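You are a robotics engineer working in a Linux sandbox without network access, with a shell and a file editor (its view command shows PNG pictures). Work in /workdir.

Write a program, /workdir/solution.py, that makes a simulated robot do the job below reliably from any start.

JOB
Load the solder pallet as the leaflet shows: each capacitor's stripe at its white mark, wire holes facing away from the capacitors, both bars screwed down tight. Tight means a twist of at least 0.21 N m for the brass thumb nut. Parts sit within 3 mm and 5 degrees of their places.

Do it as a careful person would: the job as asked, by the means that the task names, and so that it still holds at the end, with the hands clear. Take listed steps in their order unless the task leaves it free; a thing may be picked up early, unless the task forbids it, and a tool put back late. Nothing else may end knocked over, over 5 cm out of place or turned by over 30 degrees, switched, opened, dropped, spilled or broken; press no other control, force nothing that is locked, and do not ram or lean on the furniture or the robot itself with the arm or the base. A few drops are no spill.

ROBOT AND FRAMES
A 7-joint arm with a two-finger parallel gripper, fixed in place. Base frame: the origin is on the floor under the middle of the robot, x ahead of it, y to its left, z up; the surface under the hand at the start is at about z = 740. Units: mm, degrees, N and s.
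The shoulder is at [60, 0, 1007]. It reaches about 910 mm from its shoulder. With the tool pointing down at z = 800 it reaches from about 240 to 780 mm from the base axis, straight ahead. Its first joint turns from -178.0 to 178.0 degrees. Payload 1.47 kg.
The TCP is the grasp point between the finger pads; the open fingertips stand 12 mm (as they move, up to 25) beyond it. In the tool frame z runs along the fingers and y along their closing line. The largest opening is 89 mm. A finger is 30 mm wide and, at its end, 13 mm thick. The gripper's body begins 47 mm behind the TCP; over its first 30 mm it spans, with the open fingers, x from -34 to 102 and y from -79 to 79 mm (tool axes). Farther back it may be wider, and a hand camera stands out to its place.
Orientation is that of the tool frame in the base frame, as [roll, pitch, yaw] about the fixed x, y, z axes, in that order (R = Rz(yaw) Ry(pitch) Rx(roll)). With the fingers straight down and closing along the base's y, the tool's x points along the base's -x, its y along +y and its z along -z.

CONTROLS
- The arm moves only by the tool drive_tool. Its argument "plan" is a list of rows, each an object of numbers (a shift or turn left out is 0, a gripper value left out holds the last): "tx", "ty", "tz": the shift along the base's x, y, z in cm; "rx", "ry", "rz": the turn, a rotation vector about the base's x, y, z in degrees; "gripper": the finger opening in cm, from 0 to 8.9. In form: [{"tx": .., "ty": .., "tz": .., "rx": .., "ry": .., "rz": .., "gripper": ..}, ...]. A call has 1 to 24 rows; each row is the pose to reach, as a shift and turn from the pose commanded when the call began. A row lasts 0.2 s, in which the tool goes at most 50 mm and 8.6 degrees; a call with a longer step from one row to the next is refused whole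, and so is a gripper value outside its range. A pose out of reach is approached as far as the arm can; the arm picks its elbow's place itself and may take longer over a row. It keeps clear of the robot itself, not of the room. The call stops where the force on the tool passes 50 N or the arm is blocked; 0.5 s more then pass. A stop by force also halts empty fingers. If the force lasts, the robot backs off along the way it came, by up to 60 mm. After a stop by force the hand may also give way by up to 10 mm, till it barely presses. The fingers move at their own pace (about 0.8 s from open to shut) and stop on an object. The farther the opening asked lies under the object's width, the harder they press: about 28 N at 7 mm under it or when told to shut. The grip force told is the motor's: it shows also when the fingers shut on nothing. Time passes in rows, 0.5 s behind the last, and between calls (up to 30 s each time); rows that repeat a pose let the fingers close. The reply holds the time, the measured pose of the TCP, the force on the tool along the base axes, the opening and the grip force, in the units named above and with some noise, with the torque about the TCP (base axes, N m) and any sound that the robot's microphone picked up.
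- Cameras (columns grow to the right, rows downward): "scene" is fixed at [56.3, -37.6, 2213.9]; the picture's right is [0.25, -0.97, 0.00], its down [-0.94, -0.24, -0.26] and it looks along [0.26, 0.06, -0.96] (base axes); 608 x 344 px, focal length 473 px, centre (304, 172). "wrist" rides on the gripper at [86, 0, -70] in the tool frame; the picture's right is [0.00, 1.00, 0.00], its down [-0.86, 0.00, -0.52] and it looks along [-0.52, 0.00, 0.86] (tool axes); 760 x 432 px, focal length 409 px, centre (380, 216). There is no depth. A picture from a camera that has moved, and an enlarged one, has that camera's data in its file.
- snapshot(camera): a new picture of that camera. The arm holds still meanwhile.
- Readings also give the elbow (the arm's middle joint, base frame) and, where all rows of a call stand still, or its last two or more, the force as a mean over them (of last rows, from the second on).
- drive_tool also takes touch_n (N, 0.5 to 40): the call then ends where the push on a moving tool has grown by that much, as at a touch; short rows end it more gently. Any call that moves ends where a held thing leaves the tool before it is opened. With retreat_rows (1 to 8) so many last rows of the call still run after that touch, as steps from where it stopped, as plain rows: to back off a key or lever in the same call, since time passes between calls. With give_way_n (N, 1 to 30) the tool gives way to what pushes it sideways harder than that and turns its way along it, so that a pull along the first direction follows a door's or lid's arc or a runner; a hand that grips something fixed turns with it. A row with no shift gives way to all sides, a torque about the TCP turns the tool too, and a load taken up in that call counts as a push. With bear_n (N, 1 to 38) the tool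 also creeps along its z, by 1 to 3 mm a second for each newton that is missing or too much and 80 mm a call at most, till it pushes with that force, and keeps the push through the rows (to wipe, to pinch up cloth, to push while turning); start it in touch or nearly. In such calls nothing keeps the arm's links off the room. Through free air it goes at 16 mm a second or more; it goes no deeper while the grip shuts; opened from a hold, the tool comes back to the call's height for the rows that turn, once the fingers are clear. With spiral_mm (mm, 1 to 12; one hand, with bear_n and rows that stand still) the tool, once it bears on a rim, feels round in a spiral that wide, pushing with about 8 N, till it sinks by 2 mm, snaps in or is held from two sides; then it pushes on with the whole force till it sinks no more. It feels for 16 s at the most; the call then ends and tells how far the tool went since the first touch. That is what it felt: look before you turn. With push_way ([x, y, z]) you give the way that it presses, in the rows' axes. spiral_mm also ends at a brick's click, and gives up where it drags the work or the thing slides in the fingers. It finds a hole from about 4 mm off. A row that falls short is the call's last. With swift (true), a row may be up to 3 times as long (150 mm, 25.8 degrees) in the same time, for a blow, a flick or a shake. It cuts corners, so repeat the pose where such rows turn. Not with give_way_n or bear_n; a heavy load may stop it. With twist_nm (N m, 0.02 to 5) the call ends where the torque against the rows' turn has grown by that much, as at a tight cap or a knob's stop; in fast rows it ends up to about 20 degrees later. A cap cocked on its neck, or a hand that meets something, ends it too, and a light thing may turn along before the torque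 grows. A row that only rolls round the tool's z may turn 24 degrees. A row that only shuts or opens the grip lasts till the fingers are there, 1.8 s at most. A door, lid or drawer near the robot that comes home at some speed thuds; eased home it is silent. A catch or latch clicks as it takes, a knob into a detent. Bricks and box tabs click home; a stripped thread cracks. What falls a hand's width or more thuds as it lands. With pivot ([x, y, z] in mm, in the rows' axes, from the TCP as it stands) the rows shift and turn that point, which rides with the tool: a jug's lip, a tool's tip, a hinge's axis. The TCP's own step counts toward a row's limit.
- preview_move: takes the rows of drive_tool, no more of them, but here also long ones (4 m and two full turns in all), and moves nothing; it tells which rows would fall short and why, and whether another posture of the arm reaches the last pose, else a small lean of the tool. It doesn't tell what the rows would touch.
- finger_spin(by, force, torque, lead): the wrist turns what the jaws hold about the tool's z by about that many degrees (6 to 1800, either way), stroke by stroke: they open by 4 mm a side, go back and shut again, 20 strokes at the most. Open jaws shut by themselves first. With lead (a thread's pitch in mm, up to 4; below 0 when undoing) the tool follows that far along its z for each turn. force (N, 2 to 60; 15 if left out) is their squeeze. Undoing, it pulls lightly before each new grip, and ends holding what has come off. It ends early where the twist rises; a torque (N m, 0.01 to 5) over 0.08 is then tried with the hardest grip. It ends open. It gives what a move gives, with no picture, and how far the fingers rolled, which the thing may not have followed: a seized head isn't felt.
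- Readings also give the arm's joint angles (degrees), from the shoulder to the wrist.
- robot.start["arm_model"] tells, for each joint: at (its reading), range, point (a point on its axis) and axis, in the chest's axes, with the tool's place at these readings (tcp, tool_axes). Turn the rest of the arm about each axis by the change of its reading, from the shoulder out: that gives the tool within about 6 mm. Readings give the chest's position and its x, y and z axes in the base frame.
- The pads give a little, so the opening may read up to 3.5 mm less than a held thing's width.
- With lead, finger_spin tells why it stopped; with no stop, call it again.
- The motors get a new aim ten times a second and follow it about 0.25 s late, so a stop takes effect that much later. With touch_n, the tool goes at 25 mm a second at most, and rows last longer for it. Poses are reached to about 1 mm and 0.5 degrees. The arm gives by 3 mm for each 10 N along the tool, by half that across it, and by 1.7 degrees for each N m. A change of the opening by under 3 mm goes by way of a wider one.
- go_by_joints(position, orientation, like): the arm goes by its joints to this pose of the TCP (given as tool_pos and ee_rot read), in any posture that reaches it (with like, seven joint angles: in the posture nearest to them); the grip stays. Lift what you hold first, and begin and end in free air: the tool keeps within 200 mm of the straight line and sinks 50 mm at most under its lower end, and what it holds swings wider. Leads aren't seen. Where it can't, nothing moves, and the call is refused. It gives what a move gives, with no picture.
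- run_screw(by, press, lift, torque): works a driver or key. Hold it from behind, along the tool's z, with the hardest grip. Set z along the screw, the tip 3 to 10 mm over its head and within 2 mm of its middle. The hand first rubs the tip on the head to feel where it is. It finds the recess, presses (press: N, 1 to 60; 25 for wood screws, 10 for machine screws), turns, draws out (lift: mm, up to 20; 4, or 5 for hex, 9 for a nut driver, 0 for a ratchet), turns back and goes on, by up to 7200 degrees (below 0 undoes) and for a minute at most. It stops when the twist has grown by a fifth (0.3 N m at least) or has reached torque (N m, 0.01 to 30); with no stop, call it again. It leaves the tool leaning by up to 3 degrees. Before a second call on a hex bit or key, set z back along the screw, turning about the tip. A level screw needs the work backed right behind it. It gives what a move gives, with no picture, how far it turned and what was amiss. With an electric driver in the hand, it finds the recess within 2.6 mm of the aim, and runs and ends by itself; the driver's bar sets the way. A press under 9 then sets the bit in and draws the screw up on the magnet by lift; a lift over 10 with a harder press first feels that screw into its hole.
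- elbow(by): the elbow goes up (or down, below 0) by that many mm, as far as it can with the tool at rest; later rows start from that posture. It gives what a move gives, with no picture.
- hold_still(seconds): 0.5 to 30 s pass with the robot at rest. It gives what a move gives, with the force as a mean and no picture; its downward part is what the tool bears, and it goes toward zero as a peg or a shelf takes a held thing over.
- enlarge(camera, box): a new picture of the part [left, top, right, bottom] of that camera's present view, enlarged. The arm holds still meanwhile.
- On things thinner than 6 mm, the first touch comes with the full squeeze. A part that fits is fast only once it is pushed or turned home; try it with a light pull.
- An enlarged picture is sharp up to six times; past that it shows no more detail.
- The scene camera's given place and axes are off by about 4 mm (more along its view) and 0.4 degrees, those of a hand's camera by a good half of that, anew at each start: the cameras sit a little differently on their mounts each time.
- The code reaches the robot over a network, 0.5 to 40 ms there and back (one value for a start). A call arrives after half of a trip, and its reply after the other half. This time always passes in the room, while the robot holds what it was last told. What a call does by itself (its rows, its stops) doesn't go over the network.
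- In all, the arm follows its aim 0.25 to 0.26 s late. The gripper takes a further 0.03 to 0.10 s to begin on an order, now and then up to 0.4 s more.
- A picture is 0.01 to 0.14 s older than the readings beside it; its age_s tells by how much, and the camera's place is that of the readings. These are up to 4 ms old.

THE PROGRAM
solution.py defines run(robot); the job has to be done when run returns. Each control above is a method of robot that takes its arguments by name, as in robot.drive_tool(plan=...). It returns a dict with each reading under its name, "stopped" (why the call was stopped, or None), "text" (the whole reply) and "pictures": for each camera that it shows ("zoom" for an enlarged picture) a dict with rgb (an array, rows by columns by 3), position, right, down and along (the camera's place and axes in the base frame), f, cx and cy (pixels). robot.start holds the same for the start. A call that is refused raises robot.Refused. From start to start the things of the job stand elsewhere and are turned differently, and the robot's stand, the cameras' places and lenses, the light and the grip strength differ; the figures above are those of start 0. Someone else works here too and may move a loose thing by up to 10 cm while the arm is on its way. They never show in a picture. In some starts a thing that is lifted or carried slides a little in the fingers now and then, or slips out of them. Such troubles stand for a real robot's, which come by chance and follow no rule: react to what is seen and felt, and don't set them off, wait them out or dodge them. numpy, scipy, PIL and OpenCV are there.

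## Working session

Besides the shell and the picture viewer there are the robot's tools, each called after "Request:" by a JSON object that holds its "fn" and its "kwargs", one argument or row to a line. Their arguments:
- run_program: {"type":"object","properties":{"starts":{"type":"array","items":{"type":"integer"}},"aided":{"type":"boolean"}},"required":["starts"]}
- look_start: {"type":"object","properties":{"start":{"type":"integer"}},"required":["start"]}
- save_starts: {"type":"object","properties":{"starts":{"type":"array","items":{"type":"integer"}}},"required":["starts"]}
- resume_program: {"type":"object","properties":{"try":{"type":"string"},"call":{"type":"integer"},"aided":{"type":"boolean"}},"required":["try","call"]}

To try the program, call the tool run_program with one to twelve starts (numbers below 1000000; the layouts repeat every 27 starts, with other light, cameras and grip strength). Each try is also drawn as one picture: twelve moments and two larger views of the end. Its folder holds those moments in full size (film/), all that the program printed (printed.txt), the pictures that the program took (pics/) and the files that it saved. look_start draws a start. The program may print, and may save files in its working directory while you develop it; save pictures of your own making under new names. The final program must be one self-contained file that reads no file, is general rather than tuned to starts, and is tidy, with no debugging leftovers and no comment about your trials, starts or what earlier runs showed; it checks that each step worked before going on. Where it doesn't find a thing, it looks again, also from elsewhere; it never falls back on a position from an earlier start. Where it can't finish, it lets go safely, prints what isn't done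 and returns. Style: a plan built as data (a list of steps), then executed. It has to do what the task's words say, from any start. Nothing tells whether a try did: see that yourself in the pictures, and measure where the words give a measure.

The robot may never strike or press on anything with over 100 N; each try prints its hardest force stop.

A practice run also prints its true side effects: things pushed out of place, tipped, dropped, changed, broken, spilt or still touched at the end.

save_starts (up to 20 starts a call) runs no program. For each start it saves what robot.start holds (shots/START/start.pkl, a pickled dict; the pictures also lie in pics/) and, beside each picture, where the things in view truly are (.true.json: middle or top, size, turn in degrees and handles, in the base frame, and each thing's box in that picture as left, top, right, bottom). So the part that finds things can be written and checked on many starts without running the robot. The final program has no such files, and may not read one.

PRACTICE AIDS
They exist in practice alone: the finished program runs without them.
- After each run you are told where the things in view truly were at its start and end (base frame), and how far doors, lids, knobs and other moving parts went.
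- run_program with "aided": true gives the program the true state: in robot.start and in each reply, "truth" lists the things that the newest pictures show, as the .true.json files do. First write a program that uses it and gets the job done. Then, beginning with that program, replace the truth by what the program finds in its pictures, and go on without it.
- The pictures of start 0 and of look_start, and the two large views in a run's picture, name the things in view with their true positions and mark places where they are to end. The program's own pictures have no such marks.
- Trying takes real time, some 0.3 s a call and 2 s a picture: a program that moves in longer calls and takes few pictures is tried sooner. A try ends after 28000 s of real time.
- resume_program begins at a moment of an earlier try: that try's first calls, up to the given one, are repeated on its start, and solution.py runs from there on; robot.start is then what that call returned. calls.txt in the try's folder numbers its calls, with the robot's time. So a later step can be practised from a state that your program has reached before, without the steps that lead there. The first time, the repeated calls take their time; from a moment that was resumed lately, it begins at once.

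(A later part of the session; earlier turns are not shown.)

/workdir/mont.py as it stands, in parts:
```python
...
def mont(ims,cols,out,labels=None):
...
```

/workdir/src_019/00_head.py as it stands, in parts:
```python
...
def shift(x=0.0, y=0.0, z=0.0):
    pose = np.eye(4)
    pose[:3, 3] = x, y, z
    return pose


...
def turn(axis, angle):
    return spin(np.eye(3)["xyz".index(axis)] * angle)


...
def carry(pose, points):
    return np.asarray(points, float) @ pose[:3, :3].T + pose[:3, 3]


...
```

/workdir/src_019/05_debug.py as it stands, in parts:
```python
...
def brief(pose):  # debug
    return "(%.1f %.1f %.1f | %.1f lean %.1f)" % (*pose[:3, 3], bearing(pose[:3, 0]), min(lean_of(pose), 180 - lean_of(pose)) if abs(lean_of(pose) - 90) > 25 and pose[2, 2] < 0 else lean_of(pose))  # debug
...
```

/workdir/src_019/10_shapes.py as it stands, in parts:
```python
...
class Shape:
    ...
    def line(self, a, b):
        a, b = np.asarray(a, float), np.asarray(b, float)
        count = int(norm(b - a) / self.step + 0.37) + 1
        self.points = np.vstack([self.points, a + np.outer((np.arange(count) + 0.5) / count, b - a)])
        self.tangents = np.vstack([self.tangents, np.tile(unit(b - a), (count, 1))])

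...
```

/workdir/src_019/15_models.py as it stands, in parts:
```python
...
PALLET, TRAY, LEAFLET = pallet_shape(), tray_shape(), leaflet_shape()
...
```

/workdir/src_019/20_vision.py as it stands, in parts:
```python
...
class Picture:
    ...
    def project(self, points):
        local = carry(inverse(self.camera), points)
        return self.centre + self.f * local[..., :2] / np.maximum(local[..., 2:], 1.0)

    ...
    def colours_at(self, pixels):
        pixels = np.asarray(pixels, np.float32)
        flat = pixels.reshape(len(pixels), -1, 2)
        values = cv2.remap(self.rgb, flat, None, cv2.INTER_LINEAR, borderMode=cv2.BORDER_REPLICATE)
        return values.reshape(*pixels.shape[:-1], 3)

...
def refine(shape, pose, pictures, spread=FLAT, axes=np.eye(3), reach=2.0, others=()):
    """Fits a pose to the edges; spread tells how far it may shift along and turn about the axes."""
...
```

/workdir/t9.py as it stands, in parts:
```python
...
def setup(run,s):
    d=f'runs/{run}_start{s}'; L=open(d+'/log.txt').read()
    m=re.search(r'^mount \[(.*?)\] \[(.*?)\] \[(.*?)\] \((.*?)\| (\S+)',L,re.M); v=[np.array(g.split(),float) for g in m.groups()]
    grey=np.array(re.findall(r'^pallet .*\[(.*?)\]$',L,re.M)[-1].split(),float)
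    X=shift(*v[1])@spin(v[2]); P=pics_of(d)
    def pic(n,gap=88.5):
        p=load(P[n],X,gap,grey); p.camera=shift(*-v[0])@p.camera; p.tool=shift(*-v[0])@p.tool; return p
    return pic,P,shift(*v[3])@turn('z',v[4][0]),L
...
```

```bash
cd /workdir; cat src/40_pilot.py src/42_scout.py src/44_hand.py
```

```text
# ---------------------------------------------------------------- getting about

FLIGHT_LEVELS = TABLE_Z + np.array([56.0, 84.0, 120.0, 180.0, 280.0])
RIGHTINGS = ((0, []), (40, [(300, 600)]), (80, [(450, 450)]))  # a cost, and the radii at which the hand is righted

Hold = namedtuple("Hold", "thing pose width")  # the part's pose in the tool's frame


def ways_between(start, goal, points):
    """Ways across from over one pose to over another, the lowest and straightest first."""
    def righted(pose, bounds):
        position = at_radius(pose[:3, 3], np.clip(radius_of(pose[:3, 3]), *bounds))
        return tool_pose(position, heading_and_swing(pose)[0])

    choices = sorted(product(FLIGHT_LEVELS, RIGHTINGS, RIGHTINGS), key=lambda item: item[0] + item[1][0] + item[2][0])
    for level, (_, first), (_, last) in choices:
        stops = [start, *(righted(start, bounds) for bounds in first), *(righted(goal, bounds) for bounds in last), goal]
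        yield [shift(z=max(0, level - carry(stop, points)[:, 2].min())) @ stop for stop in stops]


class Pilot:
    """Takes the hand, and what it holds, from place to place."""

    def __init__(self, robot):
        self.arm = Arm(robot)
        self.eye = Eye(self.arm)
        self.scene = Scene()
        self.hold = None

    def outline(self, gap):
        """Points on the hand, as it is and opened to gap, and on what it holds; in the tool's frame."""
        points = [hand_points(min(opening, 30), opening) for opening in {self.arm.gap, gap or self.arm.gap}]
        if self.hold:
            points.append(carry(self.hold.pose, self.hold.thing.kind.shape.points[::3]))
        return np.vstack(points)

    def travel(self, goal, gap=None, keep_clear=False):
        """Goes up, across and down to a pose by a low way that is clear; with keep_clear it may stay higher."""
        arm, points = self.arm, self.outline(gap)
        heights = cv2.dilate(self.scene.heights(self.hold and self.hold.thing), np.ones((21, 21))) + 10
        heights = np.maximum(heights, FLIGHT_LEVELS[0] - 3)

        def is_clear(poses):
            placed = np.array([carry(pose, points) for pose in poses])
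            return (placed[..., 2] > heights_at(heights, placed)).all()

        if arm.is_contorted():
            arm.unwind()
        for _ in range(20 * keep_clear):
            if not is_clear([goal]):
                goal = shift(z=8) @ goal
        way, least = None, np.inf
        for stops in ways_between(arm.tool, goal, points):
            across = np.array(arm.route(stops, 12)[len(arm.route(stops[:1], 12)) - 1:])
            unreached = (~in_reach(across, 10)).sum()
            if unreached < least and is_clear(across):
                way, least = stops, unreached
            if least == 0:
                break
        if way is None:
            log("  no way", brief(arm.tool), brief(goal))  # debug
            raise Trouble("there is no clear way for the hand")
        if least: log("  UNREACHED", least, brief(arm.tool), brief(goal))  # debug
        strayed, step = abs(arm.joints[2]) > 30, 30 if self.hold else 45
        if (strayed or gap is not None) and norm(way[0] - arm.tool) > 1:
            arm.move(way[0], rest=1, step=step)
        if strayed:
            arm.call("elbow", by=300)
        arm.move(*(pose for pose, after in zip(way, way[1:] + [goal]) if norm(pose - after) > 0.01), goal, gap=gap, step=step)

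    def look_from(self, tool):
        self.travel(tool, 89, keep_clear=True)
        return self.eye.look()

    def view(self, point, distance, heading, straight_down=False):
        return self.look_from(self.eye.pose_to_see(np.asarray(point, float), distance, heading, straight_down))


# ---------------------------------------------------------------- finding things

PLAIN_STRIPE = 0.2  # of its contrast
LOOKOUTS = [SHOULDER + carry(turn("z", angle), (radius, 0, 0))
            for radius, angles in ((300, (-75, -25, 25, 75)), (620, (-60, -30, 0, 30, 60))) for angle in angles]


class Scout(Pilot):
    """Finds and measures things with the wrist camera."""

    def find_pallet(self):
        for x, y, heading in ((440, 0, 0), (480, 150, 90), (480, -150, -90), (480, -400, -90), (600, 0, 0), (480, 400, 90)):
            picture = self.view((x, y, TABLE_Z), 480, heading, True)
            picture.grey = np.percentile(picture.rgb.mean(2), 35) * np.array([1.07, 1.02, 0.91])
            for yaws in (range(-99, -80, 3), range(0, 360, 4)):
                _, pose = self.scene.find_fixture(PALLET, [picture], yaws)
                if pose is not None:
                    spots, colours = picture.spots_of(PALLET, pose)
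                    grey = picture.colours_at(picture.project(spots[colours == "grey"]))
                    picture.grey = np.median(grey, 0) if len(grey) else picture.grey
                    log("pallet", brief(pose), score_of(PALLET, pose, [picture]), picture.grey)  # debug
                    if score_of(PALLET, pose, [picture]) > SURE:
                        self.eye.grey = picture.grey
                        self.scene.add_fixture(PALLET, pose)
                        return
        raise Trouble("the pallet is nowhere to be seen")

    def overview(self):
        """Pictures from straight above, along the whole width of the workplace."""
        pallet, side = self.scene.fixtures[PALLET], np.sign(self.arm.tool[1, 3]) or 1
        return [self.view(pallet[:3, 3] + [50, side * y, 0], 420, side * heading, True)
                for y, heading in ((420, 90), (210, 90), (0, 90), (0, -90), (-210, -90), (-420, -90))]

    def calibrate_eye(self, pictures):
        """Measures the camera's mount on the pallet, from these pictures and four close ones."""
        pallet = self.scene.fixtures[PALLET]
        pockets = sorted((carry(pallet, (x, y, PLATE)) for x, y in POCKETS), key=lambda point: bearing(point - pallet[:3, 3]),
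                         reverse=bool(self.arm.tool[1, 3] > pallet[1, 3]))
        pictures = pictures + [self.view(point, 225, bearing(point - pallet[:3, 3])) for point in pockets]
        self.eye.align(pictures)
        showing = [picture for picture in map(self.eye.corrected, pictures) if len(picture.edges_of(PALLET, pallet)[0]) > 250]
        mount, pallet, misses = calibrate(PALLET, pallet, showing)
        log("mount", self.eye.offset, mount[:3, 3], turn_between(np.eye(4), mount), brief(pallet), np.array(misses))  # debug
        if np.median(misses) > 1:
            raise Trouble("the pictures of the pallet disagree")
        self.eye.mount = mount
        self.scene.add_fixture(PALLET, pallet)

    def find_furniture(self, pictures):
        for shape, yaws in product((TRAY, LEAFLET), (range(-102, -77, 6), range(0, 360, 6))):
            if shape not in self.scene.fixtures:
                score, pose = self.scene.find_fixture(shape, pictures, yaws)
                log("fixture", shape is TRAY, score, brief(pose) if pose is not None else "")  # debug
                if score > 0.35:
                    self.scene.add_fixture(shape, pose)

    def survey(self):
        """Finds the tray, the leaflet and the parts."""
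        pictures = self.overview()
        self.calibrate_eye(pictures)
        pictures, pallet = [self.eye.corrected(picture) for picture in pictures], self.scene.fixtures[PALLET][:3, 3]
        self.find_furniture(pictures)
        if len(self.scene.fixtures) < 3:
            pictures += [self.view(pallet + [170, y, 0], 480, 0, True) for y in (150, -150)]
            self.find_furniture(pictures)
        self.scene.update(pictures)
        log("FOUND", [(kind.name, [round(thing.score, 2) for thing in self.scene.of_kind(kind)]) for kind in KINDS])  # debug
        for kind in KINDS:
            self.seek(kind, kind.count * (kind is not SPARE_RELAYS), pallet + [250, 0, 0])

    def look_around(self, point):
        """Brings the scene up to date round a point, from two sides; gives the pictures."""
        point = at_radius(np.array([*point[:2], TABLE_Z]), np.clip(radius_of(point), 300, 660))
        pictures = []
        for sign in (-1, 1):
            tools = [self.eye.pose_to_see(point, 330, bearing(outward(point)) + sign * side, True) for side in (60, 90, 120, 30)]
            pictures.append(self.look_from(min(tools, key=strain)))
        for shape in (PALLET, TRAY):
            if shape in self.scene.fixtures:
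                self.scene.follow(shape, pictures)
        self.scene.update(pictures)
        return pictures

    def seek(self, kind, count, near):
        """Looks further and further from a point, till so many parts of a kind are accounted for."""
        for point in [near, *sorted(LOOKOUTS, key=lambda point: norm((point - near)[:2]))]:
            if len(self.scene.of_kind(kind)) >= count:
                return
            log("  seek", kind.name, count, point)  # debug
            pictures = self.look_around(point)
            if len(self.scene.of_kind(kind)) < count:
                self.scene.detect(kind, pictures, FAINT)
            for thing in self.scene.of_kind(kind):
                if thing.score < LIKELY and not thing.studied:
                    with suppress(Trouble):
                        self.hover_over(thing)
                        self.examine(thing)

    def hover_over(self, thing, *tools):
        """Goes to where a part can be seen well: to one of the tool poses, if that is in reach."""
        for tool in (*tools, *self.eye.viewpoints(thing.middle, 190)):
            if in_reach(tool, 5):
                self.travel(tool, 60, keep_clear=True)
                return
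        raise Trouble(f"the {thing.kind.name} is out of reach")

    def examine(self, thing):
        """Measures a part under the hand; if it is not as expected, from more sides."""
        kind, shape, scene = thing.kind, thing.kind.shape, self.scene
        pictures = [self.eye.look_closely(carry(thing.pose, shape.vertices), 14)]
        score, pose = scene.confirm(thing, pictures)
        others = scene.bodies(thing.middle, thing)
        free = refine(shape, pose, pictures, (2, 2, 2, 5, 5, 3), reach=1.5, others=others)
        gain = score_of(shape, free, pictures, others) - score
        log("  examine", kind.name, score, brief(pose), "free", gain, brief(free))  # debug
        askew = gain > 0.05 and (norm(turn_between(pose, free)) > 3 or abs(free[2, 3] - pose[2, 3]) > 2.5)
        doubtful = score < SURE or askew or (lean_of(pose) > 3 and not thing.studied)
        if doubtful and colour_agreement(shape, pose, pictures, others) > 0.15:
            pictures = self.from_three_sides(thing, pictures)
            score, pose = scene.study(thing, pictures)
        if score < LIKELY:
            scene.things.remove(thing)
            scene.mirages.append((kind, thing.middle))
            raise Trouble(f"the {kind.name} is not where it was seen")
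        if kind is CAPACITORS and lean_of(pose) < 3:
            if stripe_in(pictures[0], pose)[0] < PLAIN_STRIPE:
                pictures = self.from_three_sides(thing, pictures)
            contrast, pose = best_of(stripe_in(picture, pose) for picture in pictures)
            log("  stripe", contrast, brief(pose))  # debug
            if contrast < PLAIN_STRIPE / 2:
                raise Trouble("the capacitor's stripe is not to be seen")
        elif not kind.period and lean_of(pose) >= 3:
            pose = pose @ turn("z", bearing(pose[2, :2]) - 90)
        thing.pose, thing.score = pose, score

    def from_three_sides(self, thing, pictures):
        """Adds close pictures of a part from other sides to these."""
        for tool in self.eye.viewpoints(thing.middle, 190):
            sight = unit((tool @ self.eye.on_tool)[:3, 3] - thing.middle)
            if len(pictures) < 3 and all(sight @ unit(picture.eye - thing.middle) < 0.8 for picture in pictures):
                self.travel(tool, 89, keep_clear=True)
                pictures = pictures + [self.eye.look_closely(carry(thing.pose, thing.kind.shape.vertices), 28)]
        return pictures


# ---------------------------------------------------------------- taking and leaving

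HOVER = 60.0  # this far behind a grasp, the part lies in the middle of the picture


def way_out(tool):
    """The steepest way up between the pads."""
    return unit(UP - tool[:3, 1] * tool[2, 1])


def fit_in_hand(shape, pose, picture, enough):
    """The best fit of a held part that may have slid down, or else turned, between the pads: (score, pose)."""
    closing, out = picture.tool[:3, 1], way_out(picture.tool)
    axes, pivot = np.stack([np.cross(closing, out), closing, out], 1), carry(picture.tool, (0, 0, 15))

    def fitted(start, spread, reach):
        found = refine(shape, start, [picture], spread, axes, reach)
        return score_of(shape, found, [picture]) - 0.004 * norm(turn_between(pose, found)), found

    best = best_of(fitted(shift(*-depth * out) @ pose, (0.4, 0.2, 3, 0, 1, 0), 1.5) for depth in np.arange(0, 13, 2))
    if best[0] < enough:
        starts = [shift(*axes @ (aside, 0, -depth)) @ turned_about(pose, pivot, angle * closing)
                  for aside, depth, angle in product((-5, 0, 5), (0, 4, 8), (-20, -8, 0, 8, 20))]
        score, found = best_of(fitted(start, (3, 0.2, 3, 0, 8, 0), 3) for start in starts)
        best = best_of([best, (score - 0.03, found)])
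    return best


class Hand(Scout):
    """Takes parts, keeps track of them between the fingers and sets them down."""

    def best_move(self, thing, seats):
        """The best move for a part that the arm can follow."""
        refused = []
        for move in moves_for(self.scene, thing, seats, self.arm.tool):
            tools = [thing.pose @ move.grasp.tool, move.goal @ move.grasp.tool]
            if any(norm(turn_between(tool, other)) < 6 and norm(tool - other) < 15 for tool in tools for other in refused + thing.missed):
                continue
            log("  move", move.cost, move.grasp.width, brief(tools[0]), "->", brief(tools[1]))  # debug
            beyond = [tool for tool in tools if not is_plain(tool) and not self.arm.reaches(shift(z=40) @ tool, tool)]
            refused += beyond
            if not beyond:
                return move
            if len(refused) > 30:
                break
        raise Trouble(f"there is no way to take the {thing.kind.name}")

    def approach(self, thing, seats):
        """Measures a part from behind the grasp that it seems to call for."""
        tools = []
        with suppress(Trouble):
            tools.append(thing.pose @ self.best_move(thing, seats).grasp.tool @ shift(z=-HOVER))
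        self.hover_over(thing, *tools)
        self.examine(thing)

    def take(self, thing, grasp):
        """Shuts the fingers on a part, and sees how it stands between them."""
        arm, shape, tool = self.arm, thing.kind.shape, thing.pose @ grasp.tool
        out = way_out(tool)
        above = (carry(thing.pose, shape.vertices) @ out).max() - (carry(tool, hand_points(grasp.width, 0)) @ out).min() + 4
        self.travel(shift(*out * above) @ tool, grasp.width + SPARE_OPENING)
        arm.settle(shift(*out * above) @ tool, 0.7)
        arm.feel(-out * above, 6, 4)
        if (arm.tool[:3, 3] - tool[:3, 3]) @ out > 2.5:
            thing.missed.append(tool)
            raise Trouble(f"something is in the fingers' way at the {thing.kind.name}")
        arm.set_gap(grasp.width - 8)
        if abs(arm.gap - grasp.width) > 3:
            arm.set_gap(grasp.width + SPARE_OPENING)
            raise Trouble(f"the fingers did not shut on the {thing.kind.name}")
        pose = inverse(arm.tool) @ thing.pose
        pose[1, 3] -= carry(pose, thing.kind.middle)[1]
        if lean_of(thing.pose) < 3:
            picture = self.eye.look_closely(carry(thing.pose, shape.vertices), 6)
            others = self.scene.bodies(thing.middle, thing)
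            spread = (1, 1, 0, 0, 0, 1.5 if thing.kind.period else 0)
            seen = refine(shape, arm.tool @ pose, [picture], spread, reach=1.5, others=others)
            log("  in hand", score_of(shape, seen, [picture], others), (inverse(picture.tool) @ seen - pose)[:3, 3], turn_between(arm.tool @ pose, seen))  # debug
            pose = inverse(picture.tool) @ seen
        return Hold(thing, pose, grasp.width)

    def pick_up(self, thing, grasp):
        self.hold = self.take(thing, grasp)
        self.arm.move(shift(z=8) @ self.arm.tool, rest=1, step=8)

    def holds(self):
        return self.hold is not None and abs(self.arm.gap - self.hold.width) < 4

    def check_hold(self, goal):
        """Sees whether the part has moved between the pads, and whether it can still be brought to its goal."""
        thing, pose, width = self.hold
        if not self.holds():
            raise Trouble(f"the {thing.kind.name} has slipped out")
        shape = thing.kind.shape
        picture = self.eye.look_closely(carry(self.arm.tool @ pose, shape.vertices), 12)
        thing.pose = picture.tool @ pose
        before = score_of(shape, thing.pose, [picture])
        score, seen = fit_in_hand(shape, thing.pose, picture, max(SURE, 0.8 * thing.score))
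        pixels = picture.project(carry(seen, shape.vertices)) - picture.project(carry(thing.pose, shape.vertices))
        moved = abs(pixels).max() / picture.scale(thing.middle)
        log("  hold", before, score, moved, (inverse(picture.tool) @ seen - pose)[:3, 3], turn_between(thing.pose, seen) @ picture.tool[:3, :3], "was", pose[:3].ravel())  # debug
        if moved > 0.6 and score > before + 0.08:
            log("  SLID")  # debug
            thing.pose, self.hold = seen, Hold(thing, inverse(picture.tool) @ seen, width)
            grasp = Grasp(inverse(self.hold.pose), width, 0)
            if np.isinf(Room(self.scene.heights(without=thing)).costs([grasp], goal)[0]):
                raise Trouble(f"the {thing.kind.name} has turned too far in the fingers")

    def let_go(self):
        """Opens the fingers and draws back to where the part can be seen."""
        thing, pose, width = self.hold
        thing.pose, thing.studied, thing.missed, self.hold = self.arm.tool @ pose, False, [], None
        self.arm.set_gap(width + SPARE_OPENING)
        self.arm.move(shift(*way_out(self.arm.tool) * HOVER) @ self.arm.tool, step=20)

    def set_down(self, goal):
        """Lowers the held part onto the table till it touches."""
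        arm, thing = self.arm, self.hold.thing
        self.travel(shift(z=45) @ goal @ inverse(self.hold.pose))
        self.check_hold(goal)
        tool = goal @ inverse(self.hold.pose)
        arm.move(shift(z=45) @ tool, rest=1)
        if not arm.feel(-33 * UP, 4, 4):
            arm.feel(-20 * UP, 4)
        if arm.tool[2, 3] > tool[2, 3] + 10:
            raise Trouble(f"the spot for the {thing.kind.name} is not free")
        self.let_go()
        rest = min(thing.kind.rests, key=lambda rest: norm(rest[2] - goal[2] * [1, 1, 1, 0]))
        spot = thing.middle * [1, 1, 0] + TABLE_Z * UP
        thing.pose = resting(thing.kind.shape, rest, bearing((goal @ inverse(rest))[:3, 0]), spot)
        thing.laid = lean_of(goal) > 45

    def put_aside(self):
        """Leaves the held part on a free spot, as upright as it can."""
        tried = []
        while self.holds():
            thing, pose, width = self.hold
            room, grasps = Room(self.scene.heights(without=thing)), [Grasp(inverse(pose), width, 0)]
            moves = (move for rest in thing.kind.rests
                     for move in moves_to_table(self.scene, room, thing.kind, [rest], grasps, np.zeros(1)))
            goal = next((move.goal for move in moves if all(norm(move.goal - other) > 40 for other in tried)), None)
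            if goal is None:
                raise Trouble(f"there is no free spot for the {thing.kind.name}")
            tried.append(goal)
            with suppress(Trouble):
                self.set_down(goal)

    def recover(self, point):
        """After a mishap near a point: frees the hand, finds what it has lost and looks at how things stand."""
        self.put_aside()
        if self.hold:
            thing, self.hold, here = self.hold.thing, None, self.arm.tool[:3, 3]
            count, back = len(self.scene.of_kind(thing.kind)), (thing.middle - here) * [1, 1, 0]
            self.scene.things.remove(thing)
            self.seek(thing.kind, count, here + min(norm(back), 90) * unit(back))
        else:
            self.look_around(point)

    def withdraw(self):
        self.put_aside()
        self.hold = None
        self.travel(tool_pose((380, 0, TABLE_Z + 260), 0), 89)
```

```bash
cd /workdir; cat src/46_work.py src/50_plan.py; cat build.py lib.py t9.py rl.py ll.py lv.py
```

```text
# ---------------------------------------------------------------- putting parts in their places

NUT_WIDTH, THREAD_START, THREAD_PITCH, TIGHTENING_NM = 27.4, 6.6, 1.0, 0.3


class Place:
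    """Where a part belongs: at an offset on the board in another place, or on the pallet; rim is its depth."""

    def __init__(self, name, kind, carrier, offset, rim):
        self.name, self.kind, self.carrier, self.offset, self.rim = name, kind, carrier, offset, rim
        self.thing = None


class Work(Hand):
    """The steps of the job."""

    def carrier_of(self, place):
        """The shape and pose of what the place is on."""
        return (BOARDS.shape, place.carrier.thing.pose) if place.carrier else (PALLET, self.scene.fixtures[PALLET])

    def seats_of(self, place):
        """The poses in which a part is right in its place."""
        seat = self.carrier_of(place)[1] @ shift(*place.offset)
        return [seat @ turn("z", angle) for angle in range(0, 360, 30 if place.kind is NUTS else place.kind.period or 360)]

    def nearest_seat(self, place, pose):
        return min(self.seats_of(place), key=lambda seat: norm(turn_between(seat, pose)))

    def sight_carrier(self, place):
        """Measures the board or pallet anew from here, so that the camera's errors cancel."""
        shape, pose = self.carrier_of(place)
        others = [body for body in self.scene.bodies(self.arm.tool[:3, 3]) if body[1] is not pose and body[0] is not PALLET]
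        picture = self.eye.look()
        seen = refine(shape, pose, [picture], (1.5, 1.5, 0, 0, 0, 0.7), reach=1.8, others=others)
        edges = edge_agreement(shape, seen, [picture], others)
        log("  carrier", edges, (seen - pose)[:2, 3], turn_between(pose, seen)[2])  # debug
        if edges < FIRM:
            self.scene.follow(PALLET, [picture])
        elif place.carrier:
            place.carrier.thing.pose = seen
        else:
            self.scene.fixtures[PALLET] = seen

    def press_home(self, place, seat, with_spiral):
        """Lowers the held part from above its seat, feeling for the bottom; gives how high it stays."""
        arm, over_rim = self.arm, shift(z=place.rim + 1.5) @ seat @ inverse(self.hold.pose)

        def height():
            return (arm.tool @ self.hold.pose)[2, 3] - seat[2, 3]

        arm.move(shift(z=10) @ over_rim, rest=1)
        if not arm.feel(over_rim[:3, 3] - arm.tool[:3, 3], 6, 4):
            arm.settle(over_rim)
            arm.feel(-(height() + 4) * UP, 5, 1.0)
        for force in (8, 12):
            if 0.7 < height() < place.rim - 0.8:
                arm.feel(-(height() + 5) * UP, force, 1.0)
        if with_spiral and abs(height() - place.rim) < 2:
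            arm.drive([arm.tool] * 3, bear_n=9, spiral_mm=3)
        return height()

    def insert(self, place, seat):
        """Brings the held part into its place, and lets go of it there."""
        thing = self.hold.thing
        self.travel(shift(z=place.rim + 14) @ seat @ inverse(self.hold.pose))
        for attempt in range(6):
            self.check_hold(seat)
            self.sight_carrier(place)
            seat = self.nearest_seat(place, seat)
            if lean_of(seat @ inverse(self.hold.pose)) < 168:
                raise Trouble(f"the {thing.kind.name} has turned in the fingers")
            height = self.press_home(place, seat, with_spiral=attempt >= 2)
            log("  insert", attempt, "height", height, (self.arm.tool @ self.hold.pose - seat)[:2, 3], turn_between(seat, self.arm.tool @ self.hold.pose))  # debug
            if height < (2.8 if place.kind is NUTS else 1.5) and self.holds():  # the thread holds a nut that has sunk
                self.let_go()
                thing.pose = seat
                return
            self.arm.move(shift(z=place.rim + 12 - height) @ self.arm.tool)
        raise Trouble(f"the {thing.kind.name} does not go into its place")

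    def sits_in(self, thing, place):
        seat = self.nearest_seat(place, thing.pose)
        miss, twist = thing.pose[:3, 3] - seat[:3, 3], turn_between(seat, thing.pose) * [1, 1, place.kind is not NUTS]
        log("  sits", place.name, miss, twist)  # debug
        return norm(miss) < 2.2 and norm(twist) < 3.2

    def choose(self, kind):
        """The loose part of a kind to try next: first any that lies on the pallet, then the nearest plain one."""
        pallet = self.scene.fixtures[PALLET]
        self.seek(kind, sum(thing.seated for thing in self.scene.of_kind(kind)) + 1, pallet[:3, 3])
        loose = [thing for thing in self.scene.of_kind(kind) if not thing.seated]
        return min(loose, default=None, key=lambda thing: (
            3 * thing.failures - 10 * is_over(PALLET, pallet, thing.middle) + (lean_of(thing.pose) > 3)
            - min(thing.score, SURE) + norm(thing.middle - pallet[:3, 3]) / 2000))

    def advance(self, thing, place):
        """Makes one move towards having a part in its place; tells whether it is seen to be there."""
        self.approach(thing, self.seats_of(place))
        if self.sits_in(thing, place):
            return True
        seats = self.seats_of(place)
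        move = self.best_move(thing, seats)
        self.pick_up(thing, move.grasp)
        if not any(move.goal is seat for seat in seats):
            self.set_down(move.goal)
            return False
        self.insert(place, move.goal)
        self.examine(thing)
        return self.sits_in(thing, place)

    def fill(self, place):
        """Sees to it that a part is right in its place, whatever comes between."""
        thing, upset = place.thing, None
        if thing:
            thing.seated = False
        for _ in range(16):
            try:
                if upset is not None:
                    self.recover(upset)
                    thing = upset = None
                thing = thing or self.choose(place.kind)
                if thing is None:
                    break
                if self.advance(thing, place):
                    thing.seated, place.thing = True, thing
                    return
            except Trouble as trouble:
                log("TROUBLE", trouble)  # debug
                upset = thing.middle if thing else self.arm.tool[:3, 3]
                if thing:
                    thing.failures += 1
        raise Trouble(f"no {place.kind.name} could be put on {place.name}")

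    def inspect(self, places):
        for place in places:
            self.fill(place)

    def turn_nut(self, thing, angle):
        """Turns a nut on its stud by so much, or till it is tight; tells whether it came tight."""
        arm, position = self.arm, thing.pose[:3, 3] + (7 + fingertip(NUT_WIDTH)) * UP
        self.take(thing, Grasp(inverse(thing.pose) @ tool_pose(position, bearing(outward(position))), NUT_WIDTH, 0))
        tight = False
        while angle > 0 and not tight:
            reply = arm.call("finger_spin", by=1080, force=15, torque=TIGHTENING_NM, lead=THREAD_PITCH)
            angle, tight = angle - max(reply.get("fingers rolled", 0), 360), "torque asked for" in (reply["stopped"] or "")
        arm.move(shift(z=HOVER) @ arm.tool, step=20)
        return tight

    def height_on_stud(self, place):
        """How far the nut under the hand stands above its bar."""
        thing, shape = place.thing, NUTS.shape
        picture = self.eye.look_closely(carry(thing.pose, shape.vertices), 14)
        others, lowest = self.scene.bodies(thing.middle, thing), shift(z=-THREAD_START) @ self.seats_of(place)[0]
        poses = [refine(shape, shift(z=z) @ lowest, [picture], (0.3, 0.3, 3, 0, 0, 0), reach=1.5, others=others) for z in range(0, 8, 2)]
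        score, pose = best_of((score_of(shape, pose, [picture], others), pose) for pose in poses)
        log("  nut", score, (pose - lowest)[:3, 3])  # debug
        if score < LIKELY:
            raise Trouble("the thumb nut is not to be seen on its stud")
        thing.pose = pose
        return pose[2, 3] - lowest[2, 3]

    def tighten(self, place):
        """Turns a thumb nut down till it is tight, and sees that it stands on its bar."""
        for _ in range(3):
            try:
                tight = self.turn_nut(place.thing, 360 * (THREAD_START / THREAD_PITCH + 3))
                self.sight_carrier(place)
                if self.height_on_stud(place) < 2 and tight:
                    return
            except Trouble as trouble:
                log("TROUBLE", trouble)  # debug
                self.look_around(place.thing.middle)
        raise Trouble("the thumb nut does not come tight on its bar")


# ---------------------------------------------------------------- the plan

Step = namedtuple("Step", "words action arguments")


def make_plan():
    """The steps in the leaflet's order."""
    names = ("far left", "far right", "near left", "near right")
    boards = [Place(f"the {name} pocket", BOARDS, None, (x, y, PLATE), 3.7) for name, (x, y) in zip(names, POCKETS)]
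    fittings = (([BLUE_RELAYS, BLUE_RELAYS, BLACK_RELAYS, BLACK_RELAYS], RELAY_SEAT, 6.9),
                ([CAPACITORS] * 4, CAPACITOR_SEAT, 6.6),
                ([TERMINALS] * 4, TERMINAL_SEAT, 6.0))
    parts = [Place(f"the {name} board", kind, board, (*seat, BOARD), rim)
             for kinds, seat, rim in fittings for name, kind, board in zip(names, kinds, boards)]
    rows, nut_level = list(zip(("left", "right"), POST_ROWS)), POST + BAR + THREAD_START
    bars = [Place(f"the {side} posts", BARS, None, (x, 0, POST), STUD - POST) for side, x in rows]
    nuts = [Place(f"the {side} stud", NUTS, None, (x, 0, nut_level), STUD - nut_level) for side, x in rows]

    def filling(place):
        return Step(f"put a {place.kind.name} on {place.name}", Work.fill, (place,))

    def tightening(place):
        return Step(f"screw down the nut on {place.name}", Work.tighten, (place,))

    return [Step("find the pallet", Work.find_pallet, ()),
            Step("find the parts", Work.survey, ()),
            *map(filling, boards + parts),
            Step("check the parts on the boards", Work.inspect, (parts,)),
            *map(filling, bars),
            *(step(nut) for nut in nuts for step in (filling, tightening)),
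            Step("take the hand away", Work.withdraw, ())]


def run(robot):
    work, steps = Work(robot), make_plan()
    try:
        while steps:
            log("STEP", steps[0].words, "cpu", _time.process_time())  # debug
            steps[0].action(work, *steps[0].arguments)
            steps.pop(0)
    except Exception as reason:
        import traceback; log("FAILED", traceback.format_exc())  # debug
        print(f"Stopped: {reason}.")
        print("Not done: " + "; ".join(step.words for step in steps) + ".")
        try:
            work.withdraw()
        except Trouble as trouble:
            print(f"The hand is not clear: {trouble}.")
import glob,sys,re
final='final' in sys.argv
extra=[a for a in sys.argv[1:] if a.endswith('.py')]
fs=sorted(glob.glob('src/*.py'))
s=''.join(open(f).read() for f in fs if not(final and 'debug' in f))+''.join('\n\n'+open(f).read() for f in extra)
if final: s=''.join(l for l in s.splitlines(True) if not l.rstrip().endswith('# debug'))
open('solution.py','w').write(s); compile(s,'solution.py','exec'); print(len(s.splitlines()),'lines')
import numpy as np,cv2,json,glob,sys,time
__name__,_n='__offline__',__name__
for f in sorted(glob.glob('src/*.py')): exec(compile(open(f).read(),f,'exec'))
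__name__=_n
from mont import mont
MOUNT=np.eye(4); MOUNT[:3,:3]=np.array([[0,1,0],[-.855,0,-.518],[-.518,0,.855]]).T; MOUNT[:3,3]=[85.5,0,-70]
def load(f,X=np.eye(4),gap=88.5,grey=None):
    d=json.load(open(f[:-4]+'.json')); d['rgb']=cv2.imread(f)[:,:,::-1]
    p=Picture(d,np.eye(4),gap); p.camera=p.told@X; p.name=f
    p.tool=p.told@inverse(MOUNT)
    if grey is not None: p.grey=grey
    return p
def draw(p,items,k=1,crop=None,r=14):
    im=cv2.imread(p.name) if hasattr(p,'name') else p.rgb[:,:,::-1].astype(np.uint8)
    im=cv2.resize(im,None,fx=k,fy=k,interpolation=cv2.INTER_CUBIC); al=[np.zeros((0,2))]
    for sh,T in items:
        P,_=p.edges_of(sh,T); uv=(p.project(P)+.5)*k-.5; al.append(uv)
        for u,v in uv: cv2.circle(im,(int(u*16),int(v*16)),r,(255,0,255),-1,cv2.LINE_AA,4)
    if crop and len(np.vstack(al)):
        al=np.vstack(al); a=np.maximum(al.min(0)-crop,0).astype(int); b=(al.max(0)+crop).astype(int); im=im[a[1]:b[1],a[0]:b[0]]
    return im
def truth(s): return json.load(open(f'shots/{s%27}/pics/000_scene.true.json'))['things']
STARTS=(0,1,3,6,7,15,17,22,24,37,40,48)
def files(s,kind='wrist',run='009'): return sorted(glob.glob(f'runs/{run}_start{s}/pics/*{kind}.png'))
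def agreement(*a): return edge_agreement(*a),colour_agreement(*a)
from lv import *
import re
def setup(run,s):
    d=f'runs/{run}_start{s}'; L=open(d+'/log.txt').read()
    m=re.search(r'^mount \[(.*?)\] \[(.*?)\] \[(.*?)\] \((.*?)\| (\S+)',L,re.M); v=[np.array(g.split(),float) for g in m.groups()]
    grey=np.array(re.findall(r'^pallet .*\[(.*?)\]$',L,re.M)[-1].split(),float)
    X=shift(*v[1])@spin(v[2]); P=pics_of(d)
    def pic(n,gap=88.5):
        p=load(P[n],X,gap,grey); p.camera=shift(*-v[0])@p.camera; p.tool=shift(*-v[0])@p.tool; return p
    return pic,P,shift(*v[3])@turn('z',v[4][0]),L
if __name__=='__main__':
  ims=[]
  for s in (44,49):
    pic,P,pal,L=setup('018',s)
    m=re.findall(r'fixture False \S+ \((.*?)\| (\S+)',L)[-1]; T=shift(*map(float,m[0].split()))@turn('z',float(m[1]))@turn('x',60)
    u,v=np.meshgrid(np.arange(-220,220,.6),np.arange(200,-10,-.6)); pts=carry(T,np.stack([u,v,0*u],-1))
    best=np.zeros(u.shape+(3,),np.float32)
    for n in list(P)[2:6]:
        p=pic(n); ok=p.shows(pts.reshape(-1,3)).reshape(u.shape); c=p.colours_at(p.project(pts)); best[ok]=c[ok]
    im=best[:,:,::-1].astype(np.uint8).copy()
    for x in range(-200,201,50): cv2.putText(im,str(x),(int((x+220)/.6)-10,345),0,.4,(255,0,255)); cv2.line(im,(int((x+220)/.6),325),(int((x+220)/.6),335),(255,0,255))
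    for y in range(0,200,25): cv2.putText(im,'-'+str(y),(0,int((200-y)/.6)+4),0,.4,(255,0,255))
    ims.append(im)
  cv2.imwrite('view/a.png',np.hstack(ims))
# rl.py RUN [start..]: summary of the logs of a run
import sys,glob,re
run=sys.argv[1]
for d in sorted(glob.glob(f'runs/{run}_start*'),key=lambda d:int(d.split('start')[1])):
    s=d.split('start')[1]
    if len(sys.argv)>2 and s not in sys.argv[2:]: continue
    try: L=open(d+'/log.txt').read().splitlines()
    except Exception: print(s,'no log'); continue
    steps=[l for l in L if l.startswith('STEP')]; calls=[l for l in L if l.startswith('   #')]
    ins=[int(l.split()[1]) for l in L if l.startswith('  insert')]
    print(f'== {s}: steps {len(steps)} last "{steps[-1][5:]}" calls {len(calls)} retries {sum(i>0 for i in ins)} slid {sum("SLID" in l for l in L)} study {sum(l.startswith("  study") for l in L)}')
    n=0;st=''
    for i,l in enumerate(L):
        if l.startswith('   #'): n=l.split()[0]
        if l.startswith('STEP'): st=l[5:].split(' cpu')[0].replace('put a ','').replace('its seat on the ','')
        if l.startswith('TROUBLE') or 'SLID' in l: print('    ',i+1,n,st,'|',l[:150].strip())
# ll.py RUN START from to : compact log lines
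import sys,re
L=open(f'runs/{sys.argv[1]}_start{sys.argv[2]}/log.txt').read().splitlines()
for l in L[int(sys.argv[3])-1:int(sys.argv[4])]:
    if l.startswith('   #'):
        if ' enlarge ' in l or ' snapshot ' in l: l='   '+l.split()[0]+' '+l.split()[2][:4]
        else:
            l=re.sub(r'^   (#\d+) \S+ ','   \\1 ',l).replace('drive_tool','d').replace("'touch_n': ",'t').replace('the force on the tool changed by as much as was asked','touch')
            l=re.sub(r'; the commanded pose.*?(\[|$)',' \\1',l); l=re.sub(r'\s+',' ',l); l='   '+l.replace('stopped in row','row').strip()
            if len(sys.argv)<6: l=re.sub(r' F \[.*?\]','',l)
    print(l[:230])
# helpers to load the pictures of a run by call number
from lib import *
import re
def pics_of(d):
    fs=sorted(glob.glob(f'{d}/pics/*.png'),key=lambda f:int(f.split('/')[-1].split('_')[0]))[2:]
    ns=[int(l.split()[0][1:]) for l in open(d+'/log.txt') if l.startswith('   #') and (' snapshot ' in l or ' enlarge ' in l)]
    return dict(zip(ns,fs))
def show(d,ns,cols=3,w=640,out='view/a.png'):
    P=pics_of(d); mont([cv2.resize(cv2.imread(P[n]),(w,w*432//760),interpolation=cv2.INTER_AREA) for n in ns],cols,out,ns)
if __name__=='__main__':
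    d=f'runs/{sys.argv[1]}_start{sys.argv[2]}'; ns=[int(a) for a in sys.argv[3:]]
    if not ns: print(list(pics_of(d)))
    else: show(d,ns,3 if len(ns)!=4 else 2,560 if len(ns)>2 else 760)
```

```bash
cd /workdir; export OMP_NUM_THREADS=1 OPENBLAS_NUM_THREADS=1; python lv.py 019 56 474 476 479; grep -n "TROUBLE\|study\|examine term" runs/019_start56/log.txt | tail -30; ls runs/019_start56
```

```text
747:  study terminal block 0.54 (750.4 224.5 740.0 | 127.4 lean 0.0) free 0.60 (750.2 224.4 740.0 | 127.1 lean 0.7)
749:TROUBLE there is no way to take the terminal block
759:  examine terminal block 0.59 (750.3 224.2 740.0 | 126.5 lean 0.7) free -0.07 (750.4 224.4 740.4 | 126.9 lean 0.6)
761:TROUBLE there is no way to take the terminal block
770:  examine terminal block 0.62 (750.2 224.2 740.0 | 126.5 lean 0.7) free -0.02 (750.2 224.3 740.5 | 126.7 lean 1.2)
772:TROUBLE there is no way to take the terminal block
782:  examine terminal block 0.61 (750.1 224.3 740.0 | 126.6 lean 0.7) free -0.08 (750.2 224.6 740.6 | 126.9 lean 0.6)
784:TROUBLE there is no way to take the terminal block
794:  examine terminal block 0.60 (750.0 224.3 740.0 | 126.4 lean 0.7) free -0.02 (749.9 224.4 740.5 | 126.5 lean 1.3)
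796:TROUBLE there is no way to take the terminal block
806:  examine terminal block 0.60 (750.4 224.1 740.0 | 126.5 lean 0.7) free -0.02 (750.3 224.3 740.6 | 126.7 lean 1.1)
808:TROUBLE there is no way to take the terminal block
818:  examine terminal block 0.61 (750.3 224.3 740.0 | 126.6 lean 0.7) free -0.01 (750.2 224.3 740.4 | 126.6 lean 1.2)
820:TROUBLE there is no way to take the terminal block
830:  examine terminal block 0.59 (750.4 224.2 740.0 | 126.5 lean 0.7) free -0.05 (750.4 224.3 740.5 | 126.7 lean 1.1)
832:TROUBLE there is no way to take the terminal block
842:  examine terminal block 0.61 (750.3 224.2 740.0 | 126.6 lean 0.7) free -0.02 (750.3 224.3 740.5 | 126.8 lean 1.2)
844:TROUBLE there is no way to take the terminal block
854:  examine terminal block 0.61 (750.2 224.2 740.0 | 126.6 lean 0.7) free -0.10 (750.4 224.4 740.5 | 127.1 lean 0.5)
856:TROUBLE there is no way to take the terminal block
866:  examine terminal block 0.55 (750.2 224.3 740.0 | 126.7 lean 0.7) free -0.02 (750.3 224.4 740.3 | 126.8 lean 0.9)
868:TROUBLE there is no way to take the terminal block
878:  examine terminal block 0.57 (750.5 224.2 740.0 | 126.6 lean 0.7) free -0.05 (750.5 224.4 740.5 | 126.8 lean 0.9)
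880:TROUBLE there is no way to take the terminal block
890:  examine terminal block 0.62 (750.4 224.1 740.0 | 126.6 lean 0.7) free -0.04 (750.4 224.3 740.6 | 126.7 lean 0.9)
892:TROUBLE there is no way to take the terminal block
902:  examine terminal block 0.60 (750.4 224.2 740.0 | 126.5 lean 0.7) free -0.03 (750.4 224.2 740.4 | 126.7 lean 1.2)
904:TROUBLE there is no way to take the terminal block
914:  examine terminal block 0.59 (750.2 224.3 740.0 | 126.6 lean 0.7) free -0.06 (750.3 224.5 740.6 | 126.9 lean 0.8)
916:TROUBLE there is no way to take the terminal block
calls.txt
film
film.png
log.txt
pics
printed.txt
solution.py
```

View /workdir/view/a.png

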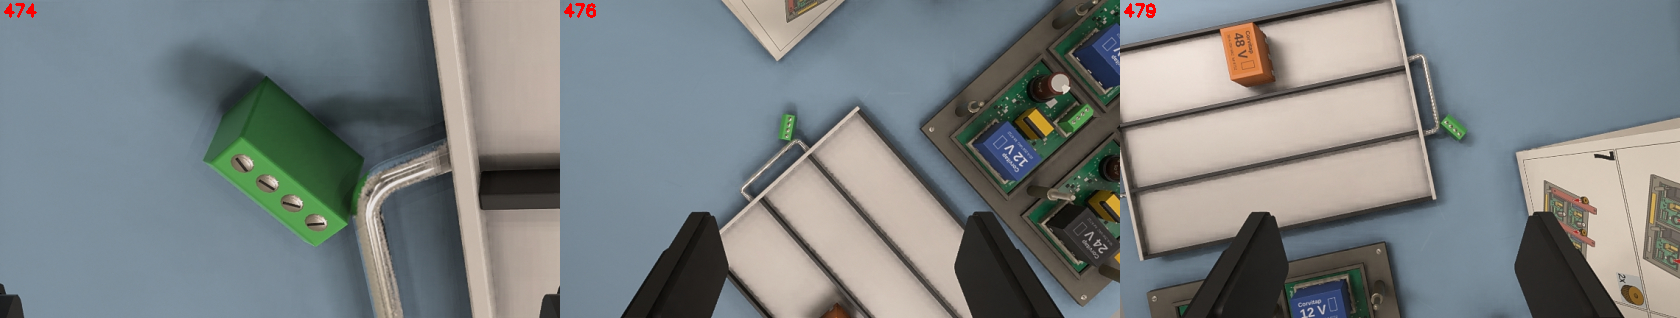

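```bash
cd /workdir; export OMP_NUM_THREADS=1 OPENBLAS_NUM_THREADS=1; grep -n "fixture\|follow False" runs/019_start56/log.txt | head -20; cat > t19.py <<'E'
from t9 import *
pic,P,pal,L=setup('019',56)
T=shift(563.6,265.2,740)@turn('z',-90.1)
print([n for n in P if 465<n<500])
ps=[pic(n) for n in (476,479)]
T=refine(TRAY,T,ps,reach=2); print(brief(T))
ims=[]
for n in (474,476,479):
  p=pic(n)
  for z in (16,20):
    u,v=np.meshgrid(np.arange(-60,60,.25),np.arange(205,145,-.25)); pts=carry(T,np.stack([u,v,0*u+z],-1))
    im=p.colours_at(p.project(pts))[:,:,::-1].astype(np.uint8).copy()
    for x in range(-50,51,10): cv2.line(im,(int((x+60)*4),0),(int((x+60)*4),8),(255,0,255)); cv2.putText(im,str(x),(int((x+60)*4)-8,20),0,.35,(255,0,255))
    for y in range(150,205,10): cv2.line(im,(0,int((205-y)*4)),(8,int((205-y)*4)),(255,0,255)); cv2.putText(im,str(y),(10,int((205-y)*4)+4),0,.35,(255,0,255))
    ims.append(im)
mont(ims,2,'view/a.png')
E
python t19.py
```

```text
32:fixture True 0.78 (563.6 265.2 740.0 | -90.1 lean 0.0)
33:fixture False 0.75 (815.4 -25.1 740.0 | -89.9 lean 0.0)
664:  follow False 0.85 [0.39 0.04] -0.03
737:  follow False 0.86 [-0.02  0.1 ] 0.04
756:  follow False 0.86 [ 0.31 -0.08] 0.04
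767:  follow False 0.86 [0.15 0.12] 0.02
779:  follow False 0.85 [ 0.15 -0.02] -0.02
791:  follow False 0.86 [0.32 0.06] 0.01
803:  follow False 0.84 [0.21 0.08] -0.01
815:  follow False 0.85 [ 0.15 -0.07] 0.00
827:  follow False 0.85 [0.39 0.18] -0.02
839:  follow False 0.86 [0.15 0.04] 0.01
851:  follow False 0.85 [0.35 0.16] -0.02
863:  follow False 0.84 [0.21 0.13] -0.03
875:  follow False 0.85 [0.16 0.18] 0.03
887:  follow False 0.86 [0.18 0.05] -0.00
899:  follow False 0.85 [0.29 0.04] 0.00
911:  follow False 0.86 [0.33 0.03] 0.03
[470, 474, 476, 479, 482, 484, 487, 489, 492, 494, 496, 498]
(563.6 265.3 740.0 | -90.0 lean 0.0)
```

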